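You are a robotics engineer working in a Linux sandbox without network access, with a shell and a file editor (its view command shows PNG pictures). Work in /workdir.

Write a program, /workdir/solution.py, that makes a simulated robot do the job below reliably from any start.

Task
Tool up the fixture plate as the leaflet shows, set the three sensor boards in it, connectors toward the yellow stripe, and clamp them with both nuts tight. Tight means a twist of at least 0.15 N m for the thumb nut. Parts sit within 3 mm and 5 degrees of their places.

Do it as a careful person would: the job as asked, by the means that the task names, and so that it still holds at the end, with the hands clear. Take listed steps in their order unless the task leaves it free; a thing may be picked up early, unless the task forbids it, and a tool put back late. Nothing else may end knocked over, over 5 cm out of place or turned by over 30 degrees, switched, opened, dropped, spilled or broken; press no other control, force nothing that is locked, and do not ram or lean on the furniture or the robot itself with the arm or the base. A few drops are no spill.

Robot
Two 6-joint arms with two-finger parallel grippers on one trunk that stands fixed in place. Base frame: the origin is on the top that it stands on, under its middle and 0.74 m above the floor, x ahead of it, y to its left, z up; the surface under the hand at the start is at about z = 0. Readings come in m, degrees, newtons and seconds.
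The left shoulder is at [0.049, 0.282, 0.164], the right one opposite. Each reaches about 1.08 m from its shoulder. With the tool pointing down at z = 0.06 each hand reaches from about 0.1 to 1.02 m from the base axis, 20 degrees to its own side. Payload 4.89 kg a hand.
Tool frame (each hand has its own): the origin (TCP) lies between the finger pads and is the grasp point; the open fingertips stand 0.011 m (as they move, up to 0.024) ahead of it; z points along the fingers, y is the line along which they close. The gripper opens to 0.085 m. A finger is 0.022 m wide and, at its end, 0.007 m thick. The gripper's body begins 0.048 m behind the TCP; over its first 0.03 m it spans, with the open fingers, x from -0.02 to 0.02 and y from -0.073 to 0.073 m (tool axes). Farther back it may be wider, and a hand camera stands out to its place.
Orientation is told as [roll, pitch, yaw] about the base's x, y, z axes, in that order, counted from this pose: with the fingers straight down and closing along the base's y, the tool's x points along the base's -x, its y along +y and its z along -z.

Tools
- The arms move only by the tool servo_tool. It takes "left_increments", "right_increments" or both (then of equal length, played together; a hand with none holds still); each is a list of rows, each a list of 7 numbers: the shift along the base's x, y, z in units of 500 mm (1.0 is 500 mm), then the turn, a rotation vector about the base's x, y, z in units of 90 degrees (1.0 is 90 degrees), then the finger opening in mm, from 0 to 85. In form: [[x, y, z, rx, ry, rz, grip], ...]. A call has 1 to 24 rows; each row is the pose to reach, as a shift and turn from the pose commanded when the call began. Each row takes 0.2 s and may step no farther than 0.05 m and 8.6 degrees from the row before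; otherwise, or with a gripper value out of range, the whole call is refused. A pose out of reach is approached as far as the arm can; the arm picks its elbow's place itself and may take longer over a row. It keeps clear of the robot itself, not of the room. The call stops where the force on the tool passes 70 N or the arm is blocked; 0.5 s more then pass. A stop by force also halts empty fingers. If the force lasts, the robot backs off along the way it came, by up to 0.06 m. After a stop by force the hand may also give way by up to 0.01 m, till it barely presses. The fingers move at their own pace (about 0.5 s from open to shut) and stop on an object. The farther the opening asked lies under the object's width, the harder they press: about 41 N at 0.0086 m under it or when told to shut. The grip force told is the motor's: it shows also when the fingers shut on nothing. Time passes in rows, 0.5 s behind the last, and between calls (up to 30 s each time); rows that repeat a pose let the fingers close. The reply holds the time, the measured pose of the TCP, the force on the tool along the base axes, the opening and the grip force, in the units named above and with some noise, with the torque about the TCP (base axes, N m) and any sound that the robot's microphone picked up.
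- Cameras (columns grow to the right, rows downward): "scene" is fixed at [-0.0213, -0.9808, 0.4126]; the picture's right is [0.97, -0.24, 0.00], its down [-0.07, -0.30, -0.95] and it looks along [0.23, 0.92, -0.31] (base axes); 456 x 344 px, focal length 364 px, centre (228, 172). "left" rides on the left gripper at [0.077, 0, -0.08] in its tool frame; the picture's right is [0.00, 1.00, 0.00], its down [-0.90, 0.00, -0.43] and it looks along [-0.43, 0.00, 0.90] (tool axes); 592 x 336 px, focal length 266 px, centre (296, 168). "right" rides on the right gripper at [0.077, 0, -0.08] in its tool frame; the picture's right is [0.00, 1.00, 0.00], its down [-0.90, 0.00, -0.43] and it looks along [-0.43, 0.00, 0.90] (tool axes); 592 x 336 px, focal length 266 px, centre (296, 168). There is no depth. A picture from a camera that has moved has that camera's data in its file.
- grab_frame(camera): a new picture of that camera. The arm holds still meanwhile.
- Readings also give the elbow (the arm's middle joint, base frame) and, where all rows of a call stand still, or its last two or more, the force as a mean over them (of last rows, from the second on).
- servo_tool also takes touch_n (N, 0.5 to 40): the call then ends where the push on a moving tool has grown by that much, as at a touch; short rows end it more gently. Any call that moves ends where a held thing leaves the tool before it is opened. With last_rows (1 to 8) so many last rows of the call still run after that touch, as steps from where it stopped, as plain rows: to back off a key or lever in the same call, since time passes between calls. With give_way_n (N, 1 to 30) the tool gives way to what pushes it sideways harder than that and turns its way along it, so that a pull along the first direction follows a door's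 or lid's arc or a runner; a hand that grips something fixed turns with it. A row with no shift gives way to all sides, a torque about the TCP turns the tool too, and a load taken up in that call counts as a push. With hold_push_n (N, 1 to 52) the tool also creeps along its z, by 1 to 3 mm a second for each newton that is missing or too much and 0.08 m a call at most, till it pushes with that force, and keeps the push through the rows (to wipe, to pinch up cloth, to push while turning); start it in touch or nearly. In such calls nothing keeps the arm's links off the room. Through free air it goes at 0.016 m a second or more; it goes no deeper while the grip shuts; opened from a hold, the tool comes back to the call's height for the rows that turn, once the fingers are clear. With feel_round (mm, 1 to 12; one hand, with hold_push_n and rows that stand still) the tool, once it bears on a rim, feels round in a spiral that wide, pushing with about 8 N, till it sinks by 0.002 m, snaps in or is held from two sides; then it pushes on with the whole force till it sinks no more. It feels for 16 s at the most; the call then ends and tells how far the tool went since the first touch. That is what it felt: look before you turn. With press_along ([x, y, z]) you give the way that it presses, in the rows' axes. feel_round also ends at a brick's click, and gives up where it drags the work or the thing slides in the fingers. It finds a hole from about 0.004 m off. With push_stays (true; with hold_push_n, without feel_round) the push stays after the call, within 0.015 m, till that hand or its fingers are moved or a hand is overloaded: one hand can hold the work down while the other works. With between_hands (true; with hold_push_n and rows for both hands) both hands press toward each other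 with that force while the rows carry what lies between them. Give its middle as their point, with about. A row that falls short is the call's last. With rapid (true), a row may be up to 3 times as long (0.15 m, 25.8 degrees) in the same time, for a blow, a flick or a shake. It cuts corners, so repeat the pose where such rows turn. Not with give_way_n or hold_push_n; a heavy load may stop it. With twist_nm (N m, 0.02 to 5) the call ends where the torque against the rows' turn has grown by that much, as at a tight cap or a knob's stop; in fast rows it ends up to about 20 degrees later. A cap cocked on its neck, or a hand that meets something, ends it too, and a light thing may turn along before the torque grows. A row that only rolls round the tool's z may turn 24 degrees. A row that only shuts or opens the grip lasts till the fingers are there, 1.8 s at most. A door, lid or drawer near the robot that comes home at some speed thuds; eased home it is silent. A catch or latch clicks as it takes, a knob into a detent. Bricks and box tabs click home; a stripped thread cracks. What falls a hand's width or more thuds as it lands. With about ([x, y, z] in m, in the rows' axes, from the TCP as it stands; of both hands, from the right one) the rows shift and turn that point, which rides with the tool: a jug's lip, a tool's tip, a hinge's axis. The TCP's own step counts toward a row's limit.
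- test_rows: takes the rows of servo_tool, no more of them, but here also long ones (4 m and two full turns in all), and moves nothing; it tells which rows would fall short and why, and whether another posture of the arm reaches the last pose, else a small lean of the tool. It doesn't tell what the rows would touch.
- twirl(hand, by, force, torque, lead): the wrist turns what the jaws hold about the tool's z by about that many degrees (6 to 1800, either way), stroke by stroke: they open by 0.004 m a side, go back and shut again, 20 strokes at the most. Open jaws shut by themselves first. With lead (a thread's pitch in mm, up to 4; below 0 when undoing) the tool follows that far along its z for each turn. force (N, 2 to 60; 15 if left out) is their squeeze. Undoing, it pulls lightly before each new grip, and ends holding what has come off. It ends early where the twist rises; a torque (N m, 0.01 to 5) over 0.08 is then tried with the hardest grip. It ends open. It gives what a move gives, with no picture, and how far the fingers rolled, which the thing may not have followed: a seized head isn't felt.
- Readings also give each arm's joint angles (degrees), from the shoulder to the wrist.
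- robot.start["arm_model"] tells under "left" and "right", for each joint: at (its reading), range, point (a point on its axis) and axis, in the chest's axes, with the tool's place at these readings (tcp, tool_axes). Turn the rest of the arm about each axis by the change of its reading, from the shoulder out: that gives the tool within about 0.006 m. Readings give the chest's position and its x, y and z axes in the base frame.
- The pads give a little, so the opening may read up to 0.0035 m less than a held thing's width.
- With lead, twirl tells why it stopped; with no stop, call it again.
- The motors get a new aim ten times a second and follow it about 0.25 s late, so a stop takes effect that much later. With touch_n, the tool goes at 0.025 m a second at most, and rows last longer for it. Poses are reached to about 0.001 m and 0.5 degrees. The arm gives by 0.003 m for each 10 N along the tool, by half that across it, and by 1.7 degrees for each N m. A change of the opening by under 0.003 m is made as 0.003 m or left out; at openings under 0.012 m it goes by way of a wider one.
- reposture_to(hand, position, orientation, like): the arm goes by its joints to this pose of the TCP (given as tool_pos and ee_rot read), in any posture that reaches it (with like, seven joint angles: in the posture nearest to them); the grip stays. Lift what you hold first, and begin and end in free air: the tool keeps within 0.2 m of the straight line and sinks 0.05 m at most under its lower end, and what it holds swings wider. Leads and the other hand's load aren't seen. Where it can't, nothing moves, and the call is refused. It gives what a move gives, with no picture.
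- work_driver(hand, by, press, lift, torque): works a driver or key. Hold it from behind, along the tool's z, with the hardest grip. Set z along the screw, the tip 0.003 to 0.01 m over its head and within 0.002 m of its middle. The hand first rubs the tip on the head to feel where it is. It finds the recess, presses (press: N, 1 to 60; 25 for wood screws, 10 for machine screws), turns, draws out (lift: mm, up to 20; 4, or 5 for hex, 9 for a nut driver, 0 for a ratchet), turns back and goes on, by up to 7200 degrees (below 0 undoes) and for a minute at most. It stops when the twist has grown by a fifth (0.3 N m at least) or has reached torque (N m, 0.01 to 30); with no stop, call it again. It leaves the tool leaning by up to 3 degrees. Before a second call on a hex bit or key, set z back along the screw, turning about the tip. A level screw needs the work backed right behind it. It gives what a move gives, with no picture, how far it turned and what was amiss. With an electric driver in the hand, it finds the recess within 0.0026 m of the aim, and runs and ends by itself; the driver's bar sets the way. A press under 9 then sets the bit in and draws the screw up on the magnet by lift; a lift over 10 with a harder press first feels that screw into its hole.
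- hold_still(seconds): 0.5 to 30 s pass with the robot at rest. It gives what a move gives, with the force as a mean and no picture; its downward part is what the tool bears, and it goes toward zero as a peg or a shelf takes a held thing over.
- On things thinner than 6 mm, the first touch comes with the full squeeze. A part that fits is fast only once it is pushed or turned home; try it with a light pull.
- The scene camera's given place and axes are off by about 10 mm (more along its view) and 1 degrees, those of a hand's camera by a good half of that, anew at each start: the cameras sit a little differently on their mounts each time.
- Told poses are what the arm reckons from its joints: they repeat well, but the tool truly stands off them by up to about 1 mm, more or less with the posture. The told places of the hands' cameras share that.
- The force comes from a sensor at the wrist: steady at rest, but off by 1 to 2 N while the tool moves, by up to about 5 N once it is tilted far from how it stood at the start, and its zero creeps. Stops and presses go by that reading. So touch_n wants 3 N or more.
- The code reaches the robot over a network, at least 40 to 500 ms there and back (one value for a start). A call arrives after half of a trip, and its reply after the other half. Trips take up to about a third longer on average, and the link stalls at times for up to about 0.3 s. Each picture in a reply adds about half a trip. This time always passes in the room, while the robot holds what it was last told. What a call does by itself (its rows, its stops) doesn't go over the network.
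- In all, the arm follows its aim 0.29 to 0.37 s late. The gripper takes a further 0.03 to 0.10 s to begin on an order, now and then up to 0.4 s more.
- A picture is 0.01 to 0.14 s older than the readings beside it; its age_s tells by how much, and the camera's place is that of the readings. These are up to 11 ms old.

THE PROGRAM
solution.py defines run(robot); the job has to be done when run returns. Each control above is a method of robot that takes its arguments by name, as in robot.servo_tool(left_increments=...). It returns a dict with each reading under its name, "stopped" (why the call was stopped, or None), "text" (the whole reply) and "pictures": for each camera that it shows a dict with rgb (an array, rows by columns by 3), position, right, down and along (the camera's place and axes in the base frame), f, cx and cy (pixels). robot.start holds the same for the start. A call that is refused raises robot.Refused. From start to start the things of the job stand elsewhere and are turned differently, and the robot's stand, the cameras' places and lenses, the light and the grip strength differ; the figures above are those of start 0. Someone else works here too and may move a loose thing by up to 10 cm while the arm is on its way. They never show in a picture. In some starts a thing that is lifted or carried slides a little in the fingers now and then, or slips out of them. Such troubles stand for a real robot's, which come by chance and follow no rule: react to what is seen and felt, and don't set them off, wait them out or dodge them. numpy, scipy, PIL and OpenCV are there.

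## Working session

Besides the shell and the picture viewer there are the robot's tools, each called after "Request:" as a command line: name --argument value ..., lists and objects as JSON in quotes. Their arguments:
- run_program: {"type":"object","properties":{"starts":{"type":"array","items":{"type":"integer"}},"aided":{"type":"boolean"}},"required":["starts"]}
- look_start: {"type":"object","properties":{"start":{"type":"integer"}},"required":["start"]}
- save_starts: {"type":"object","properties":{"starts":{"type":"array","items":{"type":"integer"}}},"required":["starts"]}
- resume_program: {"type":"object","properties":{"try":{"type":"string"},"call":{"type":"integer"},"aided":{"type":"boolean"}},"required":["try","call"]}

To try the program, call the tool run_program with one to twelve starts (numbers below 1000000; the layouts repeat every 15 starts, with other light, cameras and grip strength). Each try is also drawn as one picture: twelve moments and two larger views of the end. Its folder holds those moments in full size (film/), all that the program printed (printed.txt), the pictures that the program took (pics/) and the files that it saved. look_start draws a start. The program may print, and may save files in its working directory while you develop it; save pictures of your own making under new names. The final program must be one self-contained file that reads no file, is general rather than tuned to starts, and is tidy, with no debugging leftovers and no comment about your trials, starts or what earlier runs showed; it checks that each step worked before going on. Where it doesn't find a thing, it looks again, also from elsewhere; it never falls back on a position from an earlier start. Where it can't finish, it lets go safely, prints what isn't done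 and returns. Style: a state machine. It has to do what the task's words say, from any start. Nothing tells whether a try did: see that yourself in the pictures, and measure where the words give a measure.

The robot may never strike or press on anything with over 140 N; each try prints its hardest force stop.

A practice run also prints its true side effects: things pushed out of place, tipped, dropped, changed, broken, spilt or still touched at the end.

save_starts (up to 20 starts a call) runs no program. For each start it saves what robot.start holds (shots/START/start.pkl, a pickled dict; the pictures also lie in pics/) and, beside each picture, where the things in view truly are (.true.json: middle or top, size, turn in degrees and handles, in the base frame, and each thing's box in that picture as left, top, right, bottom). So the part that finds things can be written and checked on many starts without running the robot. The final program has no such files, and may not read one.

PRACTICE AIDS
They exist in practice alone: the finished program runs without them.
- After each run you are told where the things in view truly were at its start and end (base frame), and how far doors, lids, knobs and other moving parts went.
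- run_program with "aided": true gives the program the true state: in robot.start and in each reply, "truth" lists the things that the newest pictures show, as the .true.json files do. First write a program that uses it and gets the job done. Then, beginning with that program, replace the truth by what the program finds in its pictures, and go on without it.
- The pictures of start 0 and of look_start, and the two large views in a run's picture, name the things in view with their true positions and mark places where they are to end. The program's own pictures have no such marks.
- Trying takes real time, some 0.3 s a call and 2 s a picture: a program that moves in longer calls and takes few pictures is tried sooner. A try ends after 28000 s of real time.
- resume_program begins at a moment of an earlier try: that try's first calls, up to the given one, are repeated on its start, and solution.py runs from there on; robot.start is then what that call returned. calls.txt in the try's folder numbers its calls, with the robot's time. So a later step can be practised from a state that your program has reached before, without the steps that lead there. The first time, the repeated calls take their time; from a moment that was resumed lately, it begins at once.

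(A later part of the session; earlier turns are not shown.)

```bash
cd /workdir && cat src/a_head.py src/b_kin.py src/c_shapes.py
```

```text
"""Tools up the fixture plate as the leaflet shows and clamps three sensor boards in it.

Lengths are in metres and angles in degrees unless a name says otherwise. A pose is a
4 x 4 matrix. Parts have their origin in the middle of their underside.
"""
import collections
import functools
import heapq
import itertools
import math

import cv2
import numpy as np
from scipy.spatial.transform import Rotation

MM = 0.001
UP = np.array([0.0, 0.0, 1.0])


# --------------------------------------------------------------------------------------
# Poses
# --------------------------------------------------------------------------------------

def pose(position=(0.0, 0.0, 0.0), rotation=None):
    result = np.eye(4)
    result[:3, 3] = position
    if rotation is not None:
        result[:3, :3] = rotation
    return result


def turn(axis, degrees):
    """A turn about 'x', 'y' or 'z' as a pose."""
    i, j = {"x": (1, 2), "y": (2, 0), "z": (0, 1)}[axis]
    c, s = math.cos(math.radians(degrees)), math.sin(math.radians(degrees))
    result = np.eye(4)
    result[i, i], result[i, j], result[j, i], result[j, j] = c, -s, s, c
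    return result


def flat(x, y, z=0.0, yaw=0.0):
    return pose((x, y, z)) @ turn("z", yaw)


def raised(frame, height):
    return pose((0.0, 0.0, height)) @ frame


def inverse(frame):
    return pose(-frame[:3, :3].T @ frame[:3, 3], frame[:3, :3].T)


def apply(frame, points):
    return np.asarray(points) @ frame[:3, :3].T + frame[:3, 3]


def nudged(frame, step):
    """The pose shifted by step[:3] and turned about its origin by step[3:] (radians)."""
    return pose(frame[:3, 3] + step[:3], cv2.Rodrigues(np.asarray(step[3:], float))[0] @ frame[:3, :3])


def difference(frame, start):
    """The step that nudges start onto frame."""
    spin = Rotation.from_matrix(frame[:3, :3] @ start[:3, :3].T).as_rotvec()
    return np.concatenate([frame[:3, 3] - start[:3, 3], spin])


def distance(a, b):
    return float(np.linalg.norm(a[:3, 3] - b[:3, 3]))


def angle_between(a, b):
    return math.degrees(np.linalg.norm(difference(a, b)[3:]))


def yaw_of(frame):
    return math.degrees(math.atan2(frame[1, 0] - frame[0, 1], frame[0, 0] + frame[1, 1]))


def tilt_of(frame):
    return math.degrees(math.acos(np.clip(frame[2, 2], -1.0, 1.0)))


def wrap(degrees, period=360.0):
    return (degrees + period / 2) % period - period / 2


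def unit(vectors):
    vectors = np.asarray(vectors, float)
    return vectors / np.maximum(np.linalg.norm(vectors, axis=-1, keepdims=True), 1e-12)


def spread(shift, lean, spin=None):
    """Standard deviations of a pose: shift (one or three values), lean and spin (degrees)."""
    angles = np.radians([lean, lean, lean if spin is None else spin])
    return np.concatenate([np.broadcast_to(shift, 3), angles])


DOWN = turn("y", 180.0)


def hand_pose(position, yaw=0.0, pitch=0.0, roll=0.0):
    """The tool pointing down; a positive pitch swings its camera up and over it."""
    return pose(position) @ turn("z", yaw) @ turn("y", pitch) @ turn("x", roll) @ DOWN


# --------------------------------------------------------------------------------------
# The arms: joints and bulk
# --------------------------------------------------------------------------------------

class Kinematics:
    """One arm with its elbow up. The left arm is worked out as the mirror of a right one."""

    def __init__(self, start, side):
        model = start["arm_model"][side]
        self.mirror = np.diag([1.0, -1.0 if side == "left" else 1.0, 1.0, 1.0])
        chest = np.array(start["chest position"])
        points = (np.array(model["point"]) + chest) @ self.mirror[:3, :3]
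        axes = np.array(model["axis"]) @ self.mirror[:3, :3]
        tcp = (np.array(model["tcp"]) + chest) @ self.mirror[:3, :3]
        across = axes[1]
        self.base = points[0]
        self.upper = np.linalg.norm(np.cross(points[3] - points[1], across))
        self.fore = np.linalg.norm(np.cross(points[4] - points[3], across))
        self.offset = abs((points[5] - points[0]) @ across)
        self.wrist = abs((points[6] - points[5]) @ axes[5])
        self.hand = abs((tcp - points[5]) @ axes[6])
        self.limits = np.delete(np.array(model["range"]), 2, axis=0)

    def joints(self, tool):
        """The six joint angles for a pose of the tool, or None where it is out of reach."""
        tool = self.mirror @ tool @ self.mirror
        x, z = tool[:3, 0], tool[:3, 2]
        centre = tool[:3, 3] - self.hand * z - self.base
        radius = math.hypot(centre[0], centre[1])
        if radius < self.offset + 0.012:
            return None
        swing = math.atan2(centre[1], centre[0]) - math.asin(self.offset / radius)
        ahead = np.array([math.cos(swing), math.sin(swing), 0.0])
        across = np.array([-ahead[1], ahead[0], 0.0])
        if abs(z @ across) > 0.95:
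            return None
        link = unit(np.cross(z, across))
        out, up = (centre - self.wrist * link) @ ahead, (centre - self.wrist * link)[2]
        bend = (out ** 2 + up ** 2 - self.upper ** 2 - self.fore ** 2) / (2 * self.upper * self.fore)
        if abs(bend) > 0.985:
            return None
        elbow = math.acos(bend)
        lift = math.atan2(out, up) - math.atan2(self.fore * math.sin(elbow), self.upper + self.fore * bend)
        nod = lift + elbow - math.atan2(-link[2], link @ ahead)
        roll = math.atan2(-x @ np.cross(z, link), -x @ link)
        angles = np.degrees([swing, lift, elbow, nod, math.pi / 2 - math.asin(z @ across), roll])
        inside = (angles > self.limits[:, 0] + 2.0) & (angles < self.limits[:, 1] - 2.0)
        return angles if inside.all() else None

    def frames(self, angles):
        """For rows of joint angles: the arm's own directions, its joints' places, the tool poses."""
        q = np.radians(np.atleast_2d(angles))
        sin, cos = (lambda a: np.sin(a)[:, None]), (lambda a: np.cos(a)[:, None])
        ahead = np.stack([np.cos(q[:, 0]), np.sin(q[:, 0]), 0 * q[:, 0]], axis=1)
        across = np.cross(UP, ahead)
        elbow = self.base + self.upper * (ahead * sin(q[:, 1]) + UP * cos(q[:, 1]))
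        wrist = elbow + self.fore * (ahead * sin(q[:, 1] + q[:, 2]) + UP * cos(q[:, 1] + q[:, 2]))
        nod = q[:, 1] + q[:, 2] - q[:, 3]
        link = ahead * cos(nod) - UP * sin(nod)
        z = -np.cross(link, across) * sin(q[:, 4]) + across * cos(q[:, 4])
        x = -link * cos(q[:, 5]) - np.cross(z, link) * sin(q[:, 5])
        centre = wrist + self.offset * across + self.wrist * link
        tools = np.tile(np.eye(4), (len(q), 1, 1))
        tools[:, :3] = np.stack([x, np.cross(z, x), z, centre + self.hand * z], axis=2)
        return across, link, elbow, wrist, centre, self.mirror @ tools @ self.mirror

    def tools(self, angles):
        return self.frames(angles)[-1]

    def balls(self, angles):
        """Balls that fill the links: centres (rows, balls, 3), radii, and each ball's link.

        Links: 0 foot, 1 shoulder, 2 upper arm, 3 forearm, 4 wrist, 5 flange, 6 gripper, 7 camera.
        """
        across, link, elbow, wrist, centre, tools = self.frames(angles)
        base = np.broadcast_to(self.base, across.shape)
        x, y, z, tcp = np.moveaxis(self.mirror[:3, :3] @ tools[:, :3], 2, 0)
        side = self.offset * across
        rods = [(0, base - 0.10 * UP, base + 0.02 * UP, 0.060, 5),
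                (1, base + 0.038 * across, base + 0.158 * across, 0.060, 5),
                (2, base + 0.138 * across, elbow + 0.138 * across, 0.050, 14),
                (3, elbow + 0.027 * across, elbow + 0.147 * across, 0.056, 4),
                (3, elbow + 0.007 * across, wrist + 0.007 * across, 0.040, 14),
                (4, wrist - 0.013 * across, wrist + side, 0.041, 6),
                (4, wrist + side - 0.01 * link, centre, 0.041, 5),
                (5, centre - 0.02 * z, centre + 0.10 * z, 0.041, 6),
                (6, tcp - 0.12 * z, tcp - 0.08 * z, 0.045, 2),
                (6, tcp - 0.06 * z - 0.045 * y, tcp - 0.06 * z + 0.045 * y, 0.028, 2),
                (6, tcp - 0.01 * z - 0.045 * y, tcp - 0.01 * z + 0.045 * y, 0.018, 2),
                (7, tcp - 0.095 * z + 0.07 * x, tcp, 0.030, 1)]
        centres = [a + (b - a) * t for _, a, b, _, n in rods for t in np.linspace(0, 1, n)]
        radii = np.array([rod[3] for rod in rods for _ in range(rod[4])])
        links = np.array([rod[0] for rod in rods for _ in range(rod[4])])
        return np.stack(centres, axis=1) @ self.mirror[:3, :3], radii, links


# --------------------------------------------------------------------------------------
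# Shapes of the plate, the parts and the hand
# --------------------------------------------------------------------------------------

PLATE_TOP = 0.042
PLATE_HALF = (0.089, 0.151)
SLOTS = (-0.082, 0.0, 0.082)
STUDS = (-0.137, 0.137)
STUD_HEIGHT = 0.041
DOWEL_HEIGHT = 0.010
DOWEL_ROW = 0.0515
LEDGE = 0.014
PEG = 0.010
BOARD_THICKNESS = 0.0016

# Colour mixes that rise on crossing an edge outward.
BRIGHTER = (0.30, 0.59, 0.11)
DARKER = (-0.30, -0.59, -0.11)
OFF_RED = (-0.8, 0.4, 0.4)
OFF_YELLOW = (-0.4, -0.4, 0.8)
OFF_GREY = (-1.0, 0.0, 1.0)
ANY = (0.0, 0.0, 0.0)


class Shape:
    """Solid boxes and upright cylinders, and the edges on them that a camera can measure.

    An edge point has a tangent, an outward direction, a colour cue and a role: a STEP is
    measured wherever it shows, a RIDGE is a thin bright line, an OUTLINE is measured only
    where the shape does not lie behind it.
    """

    STEP, RIDGE, OUTLINE = 0, 1, 2

    def __init__(self):
        self.boxes, self.cylinders, self.sides, self.holes = [], [], [], []
        self.edges = np.zeros((0, 14))

    @staticmethod
    def corners(low, high, count=2):
        """A box's corners, with count points along each of its level edges."""
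        return np.array(list(itertools.product(*map(np.linspace, low, high, (count, count, 2)))))

    def _add(self, points, tangents, outward, cue, role, weight):
        columns = [np.broadcast_to(c, (len(points), 3)) for c in (points, tangents, outward, cue)]
        extra = np.broadcast_to([role, weight], (len(points), 2))
        self.edges = np.vstack([self.edges, np.hstack(columns + [extra])])

    def line(self, a, b, outward, cue, role=STEP, pitch=0.003, weight=1.0):
        a, b = np.array(a, float), np.array(b, float)
        length = np.linalg.norm(b - a)
        count = max(1, round(length / pitch) - 1)
        points = a + (b - a) * ((np.arange(count) + 1) / (count + 1))[:, None]
        self._add(points, (b - a) / length, unit(outward), cue, role, weight)

    def rectangle(self, x0, x1, y0, y1, z, cue, role=STEP, pitch=0.003, weight=1.0):
        corners = [(x0, y0, z), (x1, y0, z), (x1, y1, z), (x0, y1, z)]
        for k, outward in enumerate([(0, -1, 0), (1, 0, 0), (0, 1, 0), (-1, 0, 0)]):
            self.line(corners[k], corners[(k + 1) % 4], outward, cue, role, pitch, weight)

    def circle(self, centre, radius, cue, role=STEP, count=12, weight=1.0, lean=0.0):
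        angles = (np.arange(count) + 0.5) * 2 * math.pi / count
        radial = np.stack([np.cos(angles), np.sin(angles), 0 * angles], axis=1)
        self._add(np.array(centre) + radius * radial, np.cross(UP, radial), unit(radial + lean * UP), cue, role, weight)

    def box(self, x0, x1, y0, y1, z0, z1, cue=None, pitch=0.003):
        low, high = np.array([x0, y0, z0]), np.array([x1, y1, z1])
        self.boxes.append((low, high))
        if cue is None:
            return
        for along in range(3):
            others = [axis for axis in range(3) if axis != along]
            for ends in itertools.product((0, 1), repeat=2):
                a, b, outward = low.copy(), high.copy(), np.zeros(3)
                for axis, end in zip(others, ends):
                    a[axis] = b[axis] = (low, high)[end][axis]
                    outward[axis] = 2 * end - 1
                self.line(a, b, outward, cue, self.OUTLINE, pitch)

    def cylinder(self, x, y, radius, z0, z1, cue=None, chamfer=0.0):
        z0, z1 = z0 + chamfer, z1 - chamfer
        self.cylinders.append((np.array([x, y]), radius, z0, z1))
        if cue is not None:
            self.circle((x, y, z0), radius, cue, self.OUTLINE, 24, lean=-1.0)
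            self.circle((x, y, z1), radius, cue, self.OUTLINE, 24, lean=1.0)
            self.sides.append((np.array([x, y]), radius, z0, z1, cue))

    def hole(self, x, y, radius, z0, z1, weight=1.0):
        self.holes.append((x, y, radius, z0, z1))
        self.circle((x, y, z1), radius, BRIGHTER, weight=weight)

    def sketch(self):
        """The same solids with every crease as an edge, to be found in any stance on any background."""
        result = Shape()
        for low, high in self.boxes:
            result.box(*np.column_stack([low, high]).ravel(), ANY, max(0.0025, (high - low).max() / 50))
        for centre, radius, z0, z1 in self.cylinders:
            result.cylinder(*centre, radius, z0, z1, ANY)
        edges = result.edges[np.unique(result.edges[:, :3].round(5), axis=0, return_index=True)[1]]
        around = edges[:, 6:9], np.cross(edges[:, 3:6], edges[:, 6:9])
        quarters = sum(self.contains(edges[:, :3] + sign * 0.4 * MM * way).astype(int) for way in around for sign in (-1, 1))
        result.edges = edges[quarters % 2 == 1]
        result.edges[:, 12] = self.STEP
        for x, y, radius, *ends in self.holes:
            for z in ends:
                result.circle((x, y, z), radius, BRIGHTER)
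        return result

    def hides(self, eye, points):
        """Which points the shape hides from the eye; all in the shape's own axes."""
        rays = points - eye
        rays = np.where(np.abs(rays) < 1e-9, 1e-9, rays)
        hidden = np.zeros(len(points), bool)
        for low, high in self.boxes:
            a, b = (low - eye) / rays, (high - eye) / rays
            enter, leave = np.minimum(a, b).max(axis=1), np.maximum(a, b).min(axis=1)
            hidden |= (enter < leave) & (enter < 1.0) & (leave > 0.0)
        for centre, radius, z0, z1 in self.cylinders:
            start, square = eye[:2] - centre, (rays[:, :2] ** 2).sum(axis=1)
            middle = -(rays[:, :2] @ start) / square
            rest = middle ** 2 - (start @ start - radius ** 2) / square
            half = np.sqrt(np.maximum(rest, 0.0))
            a, b = (z0 - eye[2]) / rays[:, 2], (z1 - eye[2]) / rays[:, 2]
            enter, leave = np.maximum(middle - half, np.minimum(a, b)), np.minimum(middle + half, np.maximum(a, b))
            hidden |= (rest > 0) & (enter < leave) & (enter < 1.0) & (leave > 0.0)
        return hidden

    def edges_from(self, eye):
        """The edge points in sight from the eye, and their outward directions across the sight line."""
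        extra = Shape()
        for centre, radius, z0, z1, cue in self.sides:
            toward = eye[:2] - centre
            if np.linalg.norm(toward) > 2.5 * radius:
                for sign in (-1, 1):
                    angle = math.atan2(toward[1], toward[0]) + sign * math.acos(radius / np.linalg.norm(toward))
                    radial = np.array([math.cos(angle), math.sin(angle), 0.0])
                    foot = np.append(centre, 0.0) + radius * radial
                    extra.line(foot + z0 * UP, foot + z1 * UP, radial, cue, self.OUTLINE, 0.002)
        edges = np.vstack([self.edges, extra.edges])
        points, sight = edges[:, :3], unit(edges[:, :3] - eye)
        outward = np.cross(edges[:, 3:6], sight)
        steep = np.linalg.norm(outward, axis=1) > 0.3
        outward = unit(outward) * np.sign((outward * edges[:, 6:9]).sum(axis=1))[:, None]
        outline = edges[:, 12] == self.OUTLINE
        probe = np.where(outline[:, None], points + 0.5 * MM * outward + 0.2 * sight, points - 0.5 * MM * sight)
        keep = steep & ~self.hides(eye, probe)
        return edges[keep], outward[keep]

    def contains(self, points, margin=0.0):
        inside = np.zeros(len(points), bool)
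        for low, high in self.boxes:
            inside |= ((points > low - margin) & (points < high + margin)).all(axis=1)
        for centre, radius, z0, z1 in self.cylinders:
            inside |= ((np.linalg.norm(points[:, :2] - centre, axis=1) < radius + margin)
                       & (points[:, 2] > z0 - margin) & (points[:, 2] < z1 + margin))
        return inside

    def middle(self):
        return (self.skin(0.002).min(axis=0) + self.skin(0.002).max(axis=0)) / 2

    def radius(self):
        return np.linalg.norm(self.skin(0.002) - self.middle, axis=1).max()

    @functools.lru_cache(maxsize=256)
    def skin(self, pitch):
        """Points spread over the shape's surface, its corners included."""
        def steps(a, b):
            return np.linspace(a, b, max(2, math.ceil((b - a) / pitch) + 1))

        groups = []
        for low, high in self.boxes:
            grid = np.stack(np.meshgrid(*map(steps, low, high)), axis=-1).reshape(-1, 3)
            groups.append(grid[((grid == low) | (grid == high)).any(axis=1)])
        for centre, radius, z0, z1 in self.cylinders:
            for r, z in [(r, z) for r in steps(0.0, radius)[:-1] for z in (z0, z1)] + [(radius, z) for z in steps(z0, z1)]:
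                angles = np.linspace(0, 2 * math.pi, max(1, math.ceil(2 * math.pi * r / min(pitch, radius / 2))), False)
                groups.append(np.column_stack([centre[0] + r * np.cos(angles), centre[1] + r * np.sin(angles), z + 0 * angles]))
        points = np.vstack(groups)
        return points[~self.contains(points, -1e-4)]


def plate_shape():
    """The plate, with its origin in the middle of its top and x toward the yellow stripe."""
    shape, (hx, hy) = Shape(), PLATE_HALF
    shape.box(-hx, hx, -hy, hy, -PLATE_TOP, 0.0)
    shape.rectangle(-hx, hx, -hy, hy, 0.0, DARKER, pitch=0.006)
    shape.line((0.0696, -0.108, 0), (0.0696, 0.108, 0), (-1, 0, 0), OFF_YELLOW, pitch=0.006)
    for sign in (-1, 1):
        shape.line((0.0696, sign * 0.108, 0), (0.087, sign * 0.108, 0), (0, sign, 0), OFF_YELLOW)
    for y in SLOTS:
        shape.circle((0, y, 0), 0.0039, BRIGHTER)
        for x, dy in itertools.product((-DOWEL_ROW, DOWEL_ROW), (-0.018, 0.018)):
            shape.cylinder(x, y + dy, 0.003, 0.0, DOWEL_HEIGHT)
    for y in STUDS:
        shape.cylinder(0.0, y, 0.003, 0.0, STUD_HEIGHT)
    return shape


def pin_shape(cue):
    shape = Shape()
    shape.cylinder(0, 0, 0.0036, 0.0, PEG + MM)
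    shape.cylinder(0, 0, 0.007, PEG, PEG + LEDGE, cue, 0.8 * MM)
    return shape


def block_shape():
    """The stop block, with its ledge toward +x."""
    shape = Shape()
    shape.box(-0.013, 0.013, -0.030, 0.030, 0.0, LEDGE, OFF_RED)
    shape.box(-0.013, 0.0045, -0.030, 0.030, 0.0, 0.021, OFF_RED)
    for y0, y1 in ((-0.030, -0.0275), (0.0275, 0.030)):
        shape.box(-0.013, 0.013, y0, y1, 0.0, 0.021, OFF_RED)
    shape.edges = shape.edges[np.unique(shape.edges[:, :3].round(5), axis=0, return_index=True)[1]]
    for y in (-0.018, 0.018):
        shape.hole(-0.004, y, 0.0032, 0.0, 0.021, weight=2.0)
    return shape


def sleeve_shape():
    shape = Shape()
    shape.cylinder(0, 0, 0.009, 0.0, 0.019, OFF_YELLOW, 0.5 * MM)
    shape.hole(0, 0, 0.0035, 0.0, 0.019)
    return shape


def nut_shape():
    shape = Shape()
    shape.cylinder(0, 0, 0.008, 0.0, 0.008)
    shape.cylinder(0, 0, 0.0126, 0.008, 0.020, ANY)
    shape.hole(0, 0, 0.0033, 0.0, 0.020, weight=2.0)
    return shape


def bar_shape():
    """The hold-down bar, along y, on its three pads."""
    shape = Shape()
    shape.box(-0.011, 0.011, -0.151, 0.151, 0.003, 0.015, BRIGHTER, pitch=0.005)
    for y in SLOTS:
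        shape.box(-0.009, 0.009, y - 0.012, y + 0.012, 0.0, 0.003)
    for y in STUDS:
        shape.hole(0, y, 0.0035, 0.003, 0.015)
    return shape


def board_shape():
    """The sensor board, with its connector toward +x."""
    shape, top = Shape(), BOARD_THICKNESS
    shape.box(-0.040, 0.040, -0.025, 0.025, 0.0, top)
    shape.box(0.0195, 0.0305, -0.016, 0.016, top, 0.0126)
    shape.cylinder(-0.022, -0.011, 0.004, top, 0.0096)
    shape.rectangle(-0.0395, 0.0395, -0.0245, 0.0245, top, BRIGHTER, Shape.RIDGE)
    shape.rectangle(0.0215, 0.0285, -0.014, 0.014, 0.0126, BRIGHTER)
    shape.rectangle(0.0195, 0.0305, -0.016, 0.016, 0.0126, DARKER)
    shape.circle((-0.022, -0.011, 0.0096), 0.004, DARKER)
    return shape


def fingertip(gap):
    """How far the fingertips stand ahead of the TCP at an opening."""
    return math.sqrt(0.05715 ** 2 - (gap / 2 - 0.005) ** 2) - 0.0325


def finger_shape(millimetres):
    """Both fingers and their links at an opening, in the tool's axes."""
    shape, half, tip = Shape(), millimetres * MM / 2, fingertip(millimetres * MM)
    for width, y0, y1, z0, z1 in ((0.011, 0.0, 0.0075, tip - 0.038, tip),
                                  (0.008, 0.005, 0.014, tip - 0.038, tip - 0.018),
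                                  (0.0135, 0.004, 0.022, tip - 0.045, tip - 0.032),
                                  (0.0135, 0.004, 0.031, -0.050, tip - 0.040),
                                  (0.0195, 0.001, 0.014, -0.050, tip - 0.038)):
        shape.box(-width, width, half + y0, half + y1, z0, z1)
        shape.box(-width, width, -half - y1, -half - y0, z0, z1)
    reach = 0.058 + 0.015 * millimetres / 85
    shape.box(-0.020, 0.020, -reach, reach, -0.085, -0.048)
    return shape


def palm_shape():
    """The gripper's housing and the camera on its bracket, in the tool's axes."""
    shape = Shape()
    shape.cylinder(0, 0, 0.042, -0.150, -0.078)
    shape.box(0.030, 0.095, -0.024, 0.024, -0.125, -0.072)
    return shape


PALM = palm_shape()
PLATE = plate_shape()
SHAPES = {"pin": pin_shape(OFF_GREY), "block": block_shape(), "board": board_shape(),
          "sleeve": sleeve_shape(), "bar": bar_shape(), "nut": nut_shape()}
SHAPES_OVER_PLATE = {**SHAPES, "pin": pin_shape(ANY)}
SKETCHES = {kind: shape.sketch() for kind, shape in SHAPES.items()}
```

```bash
cd /workdir && cat src/d_view.py src/e_arm.py src/f_terrain.py
```

```text
# --------------------------------------------------------------------------------------
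# Pictures, and fitting shapes to them
# --------------------------------------------------------------------------------------

class View:
    """A hand camera's picture with the pose and the opening that the hand had."""

    TABLE_TONE = np.float32([0.75, 1.0, 1.23])
    FAINT = 4.0

    def __init__(self, picture, arm, tool, gap, robot_bulk=None):
        self.rgb = np.asarray(picture["rgb"])
        self.smooth = cv2.GaussianBlur(self.rgb.astype(np.float32), (0, 0), 0.6)
        self.focal, self.centre = picture["f"], np.array([picture["cx"], picture["cy"]]) - 0.5
        self.arm, self.tool, self.robot_bulk = arm, tool, robot_bulk
        self.fingers = finger_shape(round(gap / MM))
        some = self.smooth[::4, ::4].reshape(-1, 3)
        bluish = some[(some[:, 2] > 1.12 * some[:, 0]) & (some[:, 2] > 50)]
        if len(bluish) > 0.15 * len(some):
            arm.table_colour = np.median(bluish, axis=0)
        self.balance = self.TABLE_TONE / arm.table_colour

    def forget(self):
        """Drops what was worked out from the camera's place on the hand."""
        for name in ("colours", "open"):
            self.__dict__.pop(name, None)

    def colours(self):
        """Masks of the colours of the table and of the parts, judged against the table's tone."""
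        red, green, blue = np.moveaxis(self.smooth * self.balance + 0.02, 2, 0)
        table = ((blue > 1.30 * red) & (green > 0.42) & (blue > 1.06 * green)
                 & (np.abs(green ** 2 / (red * blue) - 1.08) < 0.2))
        masks = {"table": table,
                 "red": (red > 1.55 * green) & (red > 1.5 * blue) & (red > 0.2),
                 "yellow": (red > 1.7 * blue) & (green > 1.45 * blue) & (red > 0.95 * green) & (red < 1.5 * green) & (red > 0.45),
                 "green": (green > 1.15 * red) & (green > 1.12 * blue) & (green > 0.2)}
        plain = ~(table | masks["red"] | masks["yellow"] | masks["green"])
        masks["pale"], masks["dark"] = plain & (green > 0.85), plain & (green <= 0.85)
        return {name: mask & self.open for name, mask in masks.items()}

    def open(self):
        """The mask of the pixels that neither the fingers nor the arms cover."""
        mask = np.ones(self.rgb.shape[:2], np.uint8)
        for low, high in self.fingers.boxes[:-1]:
            corners = self.project(apply(self.tool, Shape.corners(low, high)))[0]
            cv2.fillConvexPoly(mask, cv2.convexHull(corners.round().astype(np.int32)), 0)
        if self.robot_bulk is not None:
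            centres, radii = self.robot_bulk
            for pixel, depth, radius in zip(*self.project(centres), radii):
                if depth > 1.5 * radius and np.abs(pixel).max() < 1000:
                    cv2.circle(mask, pixel.round().astype(int).tolist(), round(1.15 * radius * self.focal / depth), 0, -1)
        return mask.astype(bool)

    def covered(self, plate):
        """The mask of the pixels that show the plate."""
        mask, (low, high) = np.zeros(self.rgb.shape[:2], np.uint8), PLATE.boxes[0]
        points = apply(plate, Shape.corners(low - 0.002, high + 0.001, 12))
        pixels, depth = self.project(points)
        if (depth > 0.02).any():
            cv2.fillConvexPoly(mask, cv2.convexHull(pixels[depth > 0.02].round().astype(np.int32)), 1)
        return mask.astype(bool)

    @property
    def camera(self):
        return self.tool @ self.arm.mount

    @functools.lru_cache(maxsize=6)
    def slopes(self):
        return [cv2.Sobel(self.smooth, cv2.CV_32F, 1 - k, k, ksize=3) / 8 for k in (0, 1)]

    def grain(self, blur):
        """The direction of the edge at each pixel as the cosine and sine of twice its angle, 0 where there is none."""
        x, y = self.slopes()
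        cosine, sine, power = (cv2.GaussianBlur(product.mean(axis=2), (0, 0), blur) for product in (x * x - y * y, 2 * x * y, x * x + y * y))
        return np.dstack([cosine, sine]) * (self.open / (power + self.FAINT ** 2))[..., None]

    def crests(self):
        return cv2.morphologyEx(self.smooth @ np.float32(BRIGHTER), cv2.MORPH_TOPHAT, np.ones((5, 5))) / 2

    def project(self, points):
        """Pixels and depths of points."""
        local = apply(inverse(self.camera), points)
        depth = np.maximum(local[..., 2], 1e-4)
        return local[..., :2] / depth[..., None] * self.focal + self.centre, depth

    def on_level(self, pixels, height):
        """Where the sight lines through pixels meet a level plane."""
        camera, pixels = self.camera, np.asarray(pixels, float)
        rays = np.concatenate([(pixels - self.centre) / self.focal, np.ones(pixels.shape[:-1] + (1,))], axis=-1)
        rays = rays @ camera[:3, :3].T
        return camera[:3, 3] + rays * ((height - camera[2, 3]) / np.minimum(rays[..., 2], -1e-3))[..., None]

    def within(self, pixels, border=3.0):
        size = np.array(self.rgb.shape[1::-1])
        return ((pixels >= border) & (pixels <= size - 1 - border)).all(axis=-1)

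    def shows(self, points, others=()):
        """Which points lie in the picture, behind neither a finger nor one of the other things."""
        seen = self.within(self.project(points)[0])
        for shape, frame in ((self.fingers, self.tool), *others):
            back = inverse(frame)
            seen &= ~shape.hides(apply(back, self.camera[:3, 3]), apply(back, points))
        return seen

    def sample(self, pixels, image=None):
        pixels = np.asarray(pixels, np.float32)
        return cv2.remap(self.smooth if image is None else image, pixels[..., 0], pixels[..., 1],
                         cv2.INTER_LINEAR if image is not None else cv2.INTER_CUBIC, borderMode=cv2.BORDER_REPLICATE)


def edge_response(slopes, cues):
    """How well colour slopes across an edge agree with its cue."""
    cued, light = (slopes * cues).sum(axis=-1), np.abs(slopes @ BRIGHTER)
    by_hue = cued + np.clip(3 * cued, 0.0, light)
    unknown = light + 0.5 * np.abs(slopes @ OFF_GREY)
    return np.select([~cues.any(axis=-1), np.abs(cues.sum(axis=-1)) < 0.1], [unknown, by_hue], cued)


def edges_in_view(view, shape, frame, others=()):
    """A shape's edge points that a picture shows, their pixels and their outward normals."""
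    eye = view.camera[:3, 3]
    edges, outward = shape.edges_from(apply(inverse(frame), eye))
    points, outward = apply(frame, edges[:, :3]), outward @ frame[:3, :3].T
    pixels, depth = view.project(points)
    margin, lift = outward * (depth * 2.5 / view.focal)[:, None], unit(eye - points) * MM
    seen = view.shows(points + margin + lift, others) & view.shows(points - margin + lift, others)
    return edges[seen], pixels[seen], unit(view.project(points[seen] + 1e-4 * outward[seen])[0] - pixels[seen])


def slide(views, shape, frame, reach, others=(), most=100):
    """Slides a shape over its level by up to reach to where its edges fit the pictures best.

    Returns a score from 0 to 1 and the pose.
    """
    step = max(min(view.project(frame[:3, 3])[1] / view.focal for view in views), reach / 30)
    shifts = np.arange(-math.ceil(reach / step), math.ceil(reach / step) + 1, dtype=np.float32) * step
    scores, total = np.zeros((len(shifts), len(shifts))), 3.0
    for view in views:
        edges, pixels, normals = edges_in_view(view, shape, frame, others)
        if len(edges) < 4:
            continue
        some = np.unique(np.linspace(0, len(edges) - 1, most).round().astype(int))
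        edges, pixels, normals = edges[some], pixels[some, None, None], normals[some].astype(np.float32)
        by_x, by_y = [(view.project(apply(frame, edges[:, :3]) + MM * axis)[0][:, None, None] - pixels) / MM for axis in np.eye(3)[:2]]
        places = (pixels + by_x * shifts[:, None, None] + by_y * shifts[:, None]).reshape(len(edges), -1, 2)
        slopes = sum(view.sample(places, view.slopes()[k]) * normals[:, k, None, None] for k in (0, 1))
        response = edge_response(slopes, edges[:, None, 9:12].astype(np.float32))
        ridge = edges[:, 12] == Shape.RIDGE
        if ridge.any():
            response[ridge] = view.sample(places[ridge], view.crests)
        scores += (edges[:, 13] @ np.tanh(np.maximum(response, 0.0) / 15.0)).reshape(scores.shape)
        total += edges[:, 13].sum()
    row, column = np.unravel_index(scores.argmax(), scores.shape)
    return float(scores.max() / total), pose((shifts[row], shifts[column], 0.0)) @ frame


class Matches:
    """A shape's edge points, each with the strongest fitting edge in a picture near it."""

    STEP = 0.25

    def __init__(self, view, shape, frame, width, others=()):
        self.view = view
        self.edges, pixels, self.normals = edges_in_view(view, shape, frame, others)
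        self.found, self.strength = pixels, np.zeros(len(pixels))
        if len(pixels):
            self._search(pixels, width)

    def _search(self, pixels, width):
        pad = 8
        offsets = np.arange(-round(width / self.STEP) - pad, round(width / self.STEP) + pad + 1) * self.STEP
        profile = self.view.sample(pixels[:, None] + self.normals[:, None] * offsets[None, :, None])
        slopes = (profile[:, pad + 2:2 - pad] - profile[:, pad - 2:-pad - 2]) / (4 * self.STEP)
        crests = (2 * profile[:, pad:-pad] - profile[:, 2 * pad - 1:-1] - profile[:, 1:1 - 2 * pad]) @ BRIGHTER / 4
        response = np.where(self.edges[:, 12:13] == Shape.RIDGE, crests,
                            edge_response(slopes, self.edges[:, None, 9:12]))
        offsets, middle = offsets[pad:-pad], response[:, 1:-1]
        peaks = np.where((middle >= response[:, :-2]) & (middle > response[:, 2:]), middle, 0.0)
        best = (peaks * (1 - 0.5 * (offsets[1:-1] / width) ** 2)).argmax(axis=1)
        rows = np.arange(len(best))
        a, b, c = response[rows, best], response[rows, best + 1], response[rows, best + 2]
        offset = offsets[best + 1] + self.STEP * np.clip(0.5 * (a - c) / np.minimum(a - 2 * b + c, -1e-6), -1, 1)
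        self.found, self.strength = pixels + self.normals * offset[:, None], np.maximum(peaks[rows, best], 0.0)

    def errors(self, frame):
        """Pixel errors of the edge points, and their derivatives by a nudge of the pose."""
        points, camera = apply(frame, self.edges[:, :3]), self.view.camera
        pixels, depth = self.view.project(points)
        plane = (pixels - self.view.centre) / self.view.focal
        slope = np.column_stack([self.normals, -(self.normals * plane).sum(axis=1)])
        slope = slope @ camera[:3, :3].T * (self.view.focal / depth)[:, None]
        errors = ((pixels - self.found) * self.normals).sum(axis=1)
        return errors, np.hstack([slope, np.cross(points - frame[:3, 3], slope)])

    def trust(self, errors, scale):
        return np.clip((self.strength - 2.0) / 5.0, 0.0, 1.0) / (1 + (errors / scale) ** 2) ** 2


class Fit:
    """A shape's pose refined on pictures.

    The deviation tells how far the pose may lie from the expected one, in the base's axes or
    in those of a pivot. frame is the pose, information what the pictures tell about it, support
    the share of the edge points in sight that found their edge and count the number that did.
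    """

    PIXEL_NOISE = 0.6

    def __init__(self, shape, start, views, deviation, widths=(6, 4, 2.5, 2), others=(), expected=None, pivot=None):
        expected = start if expected is None else expected
        pivot = pose(expected[:3, 3]) if pivot is None else pivot
        at_pivot = np.kron(np.eye(2), pivot[:3, :3].T)
        at_pivot[:3, 3:] = pivot[:3, :3].T @ np.cross(np.eye(3), pivot[:3, 3] - expected[:3, 3]).T
        prior, frame = at_pivot.T @ np.diag(1 / np.asarray(deviation) ** 2) @ at_pivot, start
        for width in widths:
            self.matches = [Matches(view, shape, frame, width, others) for view in views]
            weights = np.concatenate([m.edges[:, 13] for m in self.matches])
            for scale in (width, width / 2, width / 2.5):
                results = [m.errors(frame) for m in self.matches]
                errors, slopes = np.concatenate([r[0] for r in results]), np.vstack([r[1] for r in results])
                trust = np.concatenate([m.trust(r[0], scale) for m, r in zip(self.matches, results)])
                weighted = slopes.T * trust * weights / self.PIXEL_NOISE ** 2
                self.information = weighted @ slopes
                pull = weighted @ errors + prior @ difference(frame, expected)
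                frame = nudged(frame, -np.linalg.solve(self.information + prior, pull))
        self.frame = frame
        self.hits = np.concatenate([m.trust(m.errors(frame)[0], 1.5) for m in self.matches])
        self.edges = np.vstack([m.edges for m in self.matches])
        self.count = float(self.hits.sum())
        self.support = float(self.hits @ weights / max(weights.sum(), 1.0))
        self.deviation = np.sqrt(np.diag(np.linalg.inv(self.information + prior)))


def calibrate(arm, views, plate):
    """Finds how the camera sits on the hand from views of the plate; returns the plate's pose.

    Returns None if too few of the views show the plate.
    """
    nominal = arm.mount
    reading_noise = np.diag(spread(0.25 * MM, 0.07) ** 2)
    prior = np.concatenate([spread(6 * MM, 0.6), spread((0.1, 0.1, 0.4 * MM), 0.06, 30.0)])
    state = np.zeros(12)
    for reach, depths, fewest in ((0.030, (-0.015, -0.005, 0.005, 0.015), 2), (0.010, (0.0,), 3), (0.004, (0.0,), 4)):
        sightings = []
        for view in views:
            starts = [pose(depth * view.camera[:3, 2]) @ nudged(plate, state[6:]) for depth in depths]
            start = max((slide([view], PLATE, start, reach) for start in starts), key=lambda found: found[0])[1]
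            fit = Fit(PLATE, start, [view], spread(10 * MM, 0.5, 3.0), (8, 6, 4, 3, 2))
            if fit.support > 0.65 and fit.count > 60:
                noise = np.linalg.inv(fit.information + np.eye(6)) + reading_noise
                sightings.append((view, inverse(view.camera) @ fit.frame, np.linalg.cholesky(np.linalg.inv(noise)).T))
        if len(sightings) < fewest:
            arm.mount = nominal
            return None

        def errors(x):
            mount, place = nudged(nominal, x[:6]), nudged(plate, x[6:])
            return np.concatenate([w @ difference(v.tool @ mount @ seen, place) for v, seen, w in sightings] + [x / prior])

        weights = np.ones(6 * len(sightings) + 12)
        for _ in range(6):
            now = errors(state)
            slopes = np.column_stack([(errors(state + 1e-6 * e) - now) / 1e-6 for e in np.eye(12)])
            state = state - np.linalg.lstsq(slopes * weights[:, None], now * weights, rcond=None)[0]
            misfits = np.linalg.norm(errors(state)[:-12].reshape(-1, 6), axis=1)
            weights[:-12] = np.repeat(1 / np.maximum(1.0, misfits / 5), 6)
        arm.mount = nudged(nominal, state[:6])
    return nudged(plate, state[6:])



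# --------------------------------------------------------------------------------------
# Moving a hand
# --------------------------------------------------------------------------------------

def straight(start, target, stride, twist=7.5):
    """Poses from start (left out) to target, at most stride and twist apart."""
    step = difference(target, start)
    count = max(1, math.ceil(np.linalg.norm(step[:3]) / stride), math.ceil(angle_between(target, start) / twist))
    return [nudged(start, step * (k + 1) / count) for k in range(count)]


class Arm:
    """One arm: its latest readings, and the pose that it was last told to hold (its aim)."""

    ROWS = 20

    def __init__(self, robot, side):
        self.robot, self.side = robot, side
        self.sign = 1.0 if side == "left" else -1.0
        self.kinematics = Kinematics(robot.start, side)
        self.note(robot.start)
        self.opening = min(self.gap, 0.085)
        picture = robot.start["pictures"][side]
        axes = Rotation.from_matrix(np.column_stack([picture[k] for k in ("right", "down", "along")]))
        self.mount = inverse(self.tool) @ pose(picture["position"], axes.as_matrix())
        self.table_colour = np.median(np.reshape(picture["rgb"], (-1, 3)), axis=0).astype(np.float32) + 1.0
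        self.rest = hand_pose((-0.28, 0.68 * self.sign, 0.42), 140 * self.sign)
        self.other, self.plate = None, None

    def note(self, reply):
        """Takes the readings from a reply; the aim is then taken to be the measured pose."""
        def reading(name):
            return np.array(reply[f"{self.side}_{name}"], float)

        lean = Rotation.from_euler("xyz", reading("ee_rot"), degrees=True).as_matrix()
        self.tool = pose(reading("tool_pos"), lean) @ DOWN
        self.angles = np.delete(reading("joint angles"), 2)
        self.force, self.torque = reading("ft_force"), reading("ft_torque")
        self.gap, self.squeeze = float(reading("finger_gap")), float(reading("grasp_force"))
        self.stopped = reply.get("stopped") or next((key for key in reply if "out of reach" in key), None)
        self.aim, self.doubt = self.tool, 1.0
        return reply

    def rows(self, targets):
        steps = np.array([difference(target, self.aim) for target in targets])
        for before, step in zip(steps, steps[1:]):
            other_way = step[3:] - 2 * math.pi * unit(step[3:])
            if np.linalg.norm(other_way - before[3:]) < np.linalg.norm(step[3:] - before[3:]):
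                step[3:] = other_way
        steps *= [2.0] * 3 + [2 / math.pi] * 3
        return {f"{self.side}_increments": [step.tolist() + [self.opening / MM] for step in steps]}

    def reaches(self, targets):
        """Whether the robot says that it can pass through the poses."""
        some = np.unique(np.linspace(0, len(targets) - 1, 24).round().astype(int))
        try:
            reply = self.robot.test_rows(**self.rows([targets[k] for k in some]))
        except self.robot.Refused:
            return False
        return not any("fall short" in key for key in reply)

    def follow(self, targets, **options):
        """Goes through poses that lie a row apart; returns False if a call was stopped."""
        for first in range(0, len(targets), self.ROWS):
            batch, start, doubt = targets[first:first + self.ROWS], self.aim, self.doubt
            self.note(self.robot.servo_tool(**self.rows(batch), **options))
            if self.stopped and "touch_n" in options:
                way = difference(batch[-1], start)
                share = difference(self.tool, start)[:3] @ way[:3] / max(way[:3] @ way[:3], 1e-12)
                self.aim = nudged(start, share * way)
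            elif not self.stopped and "hold_push_n" not in options:
                free = not options and distance(batch[-1], start) > 5 * MM
                gain = doubt / (doubt + 1.0) if free else 0.0
                self.aim = nudged(batch[-1], gain * difference(self.tool, batch[-1]))
                self.doubt = doubt * (1.0 - gain) + 0.01
            if self.stopped:
                return False
        return True

    def move(self, target, stride=0.03, **options):
        return self.follow(straight(self.aim, target, stride), **options)

    def grip(self, opening):
        self.opening = float(np.clip(opening, 0.0, 0.085))
        return self.follow([self.aim])

    def bulk(self, at_rest=False):
        centres, radii, links = self.kinematics.balls(self.kinematics.joints(self.rest) if at_rest else self.angles)
        return centres[0], radii, links

    def look(self):
        picture = self.robot.grab_frame(camera=self.side)["pictures"][self.side]
        centres, radii, links = self.bulk()
        far_centres, far_radii, _ = self.other.bulk()
        bulk = np.vstack([centres[links < 4], far_centres]), np.concatenate([radii[links < 4], far_radii])
        return View(picture, self, self.tool, self.gap, bulk)

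    def viewing(self, point, reach, yaw, pitch, row=0.12):
        """The tool pose that has a point at that reach from the camera, above the picture's middle."""
        tool = hand_pose((0, 0, 0), yaw, pitch)
        return pose(np.asarray(point) - apply(tool @ self.mount, reach * unit([0.0, -row, 1.0]))) @ tool


# --------------------------------------------------------------------------------------
# What stands on the table
# --------------------------------------------------------------------------------------

CELL, GRID_ORIGIN, GRID_SIZE = 0.002, np.array([-0.2, -1.0]), (600, 1000)


def cells_of(points):
    index = np.rint((points[..., :2] - GRID_ORIGIN) / CELL).astype(int)
    return np.clip(index[..., 0], 0, GRID_SIZE[0] - 1), np.clip(index[..., 1], 0, GRID_SIZE[1] - 1)


def on_grid(view, image, height):
    """A view's image laid onto the level grid, whose rows run along x and whose columns run along y."""
    lens = np.array([[view.focal, 0, view.centre[0]], [0, view.focal, view.centre[1]], [0, 0, 1]])
    plane = np.array([[0, CELL, GRID_ORIGIN[0]], [CELL, 0, GRID_ORIGIN[1]], [0, 0, height], [0, 0, 1]])
    homography = lens @ (inverse(view.camera) @ plane)[:3]
    grid = cv2.warpPerspective(image, homography, GRID_SIZE[::-1], flags=cv2.INTER_LINEAR | cv2.WARP_INVERSE_MAP)
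    across, down, corner = homography[2].astype(np.float32)
    rows, columns = (np.arange(count, dtype=np.float32) for count in GRID_SIZE)
    grid[across * columns < -(down * rows + corner)[:, None]] = 0
    return grid


def disc(radius):
    steps = np.arange(-math.floor(radius), math.floor(radius) + 1)
    return (np.hypot(steps[:, None], steps) <= radius).astype(np.uint8)


class Terrain:
    """The space over the table; it counts as taken until the table has been seen through it."""

    LEVELS = np.array([3, 7, 11, 15, 19, 23, 28, 34, 43, 50, 57, 65, 75, 90, 110, 130, 160, 190, 220, 250]) * MM
    TALLEST = 0.29

    def __init__(self):
        self.free = np.zeros((len(self.LEVELS),) + GRID_SIZE, bool)
        self.bare, self.seen = np.zeros((2,) + GRID_SIZE, np.int32)

    def carve(self, views, plate):
        def under(view, mask, level):
            return on_grid(view, mask, level) > 160

        def shrunk(mask):
            return cv2.erode(mask.astype(np.uint8) * 255, disc(1.0))

        for view in views:
            self.bare += under(view, shrunk(view.colours["table"]), 0.0)
            self.seen += under(view, shrunk(view.open & ~view.covered(plate)), 0.0)
        floor = self.floor()
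        for view in views:
            pixels = np.stack(np.meshgrid(*map(np.arange, view.rgb.shape[1::-1])), axis=-1)
            table = view.colours["table"] & floor[cells_of(view.on_level(pixels, 0.0))]
            masks = shrunk(table), shrunk(table | (view.covered(plate) & view.open))
            for free, level in zip(self.free, self.LEVELS):
                if level < view.camera[2, 3] - 0.03:
                    free |= under(view, masks[int(level > PLATE_TOP)], level)

    def floor(self):
        return (self.bare >= 3) | (self.bare > 0.3 * self.seen)

    def heights(self, known):
        """The heights of all things but those under the mask known.

        Pictures from above leave the space over a thing unseen, so a thing of modest size is
        taken to be as high as its rim.
        """
        heights = np.full(GRID_SIZE, self.TALLEST, np.float32)
        for free, level in zip(self.free[::-1], np.append(0.0, self.LEVELS[1:])[::-1]):
            heights[free] = level
        inward = cv2.distanceTransform((heights > 0).astype(np.uint8), cv2.DIST_L2, 3)
        unknown = cv2.morphologyEx(((heights > 0) & ~known).astype(np.uint8), cv2.MORPH_OPEN, disc(2.0))
        heights[unknown == 0] = 0.0
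        count, labels, sizes, _ = cv2.connectedComponentsWithStats(unknown)
        beside_known = set(labels[cv2.dilate(known.astype(np.uint8), disc(2.0)) > 0])
        for label, (left, top, width, length, area) in list(enumerate(sizes))[1:]:
            box = np.s_[top:top + length, left:left + width]
            own, depth = labels[box] == label, inward[box]
            if area * CELL ** 2 < 0.0015 and label in beside_known:
                heights[box][own] = 0.0
            elif area * CELL ** 2 < 0.04:
                rim = heights[box][own & (np.abs(depth - np.clip(depth[own].max() / 5, 3.0, 7.0)) < 1.0)]
                heights[box][own] = np.percentile(rim if len(rim) else heights[box][own], 35) + 0.003
        return heights


def stamp(heights, shape, frame):
    """Raises a map of heights to the top of a shape."""
    points = apply(frame, shape.skin(0.0014))
    np.maximum.at(heights, cells_of(points), points[:, 2])


def footprint(things, margin):
    """The mask of the cells within the margin of any of the (shape, pose) pairs."""
    mask = np.zeros(GRID_SIZE, np.uint8)
    for shape, frame in things:
        rows, columns = cells_of(apply(frame, shape.skin(0.02)))
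        cv2.fillConvexPoly(mask, cv2.convexHull(np.column_stack([columns, rows]).astype(np.int32)), 1)
    return cv2.dilate(mask, disc(margin / CELL)).astype(bool)


class Relief:
    """A map of heights that points of the robot can be checked against."""

    def __init__(self, heights):
        self.heights, self.grown = heights, {}

    def clears(self, points, margin, above=None):
        """For rows of points: whether all keep the margin sideways, and that much above."""
        if margin not in self.grown:
            self.grown[margin] = cv2.dilate(self.heights, disc(margin / CELL))
        return (points[..., 2] - self.grown[margin][cells_of(points)] >= (margin if above is None else above)).all(axis=-1)
```

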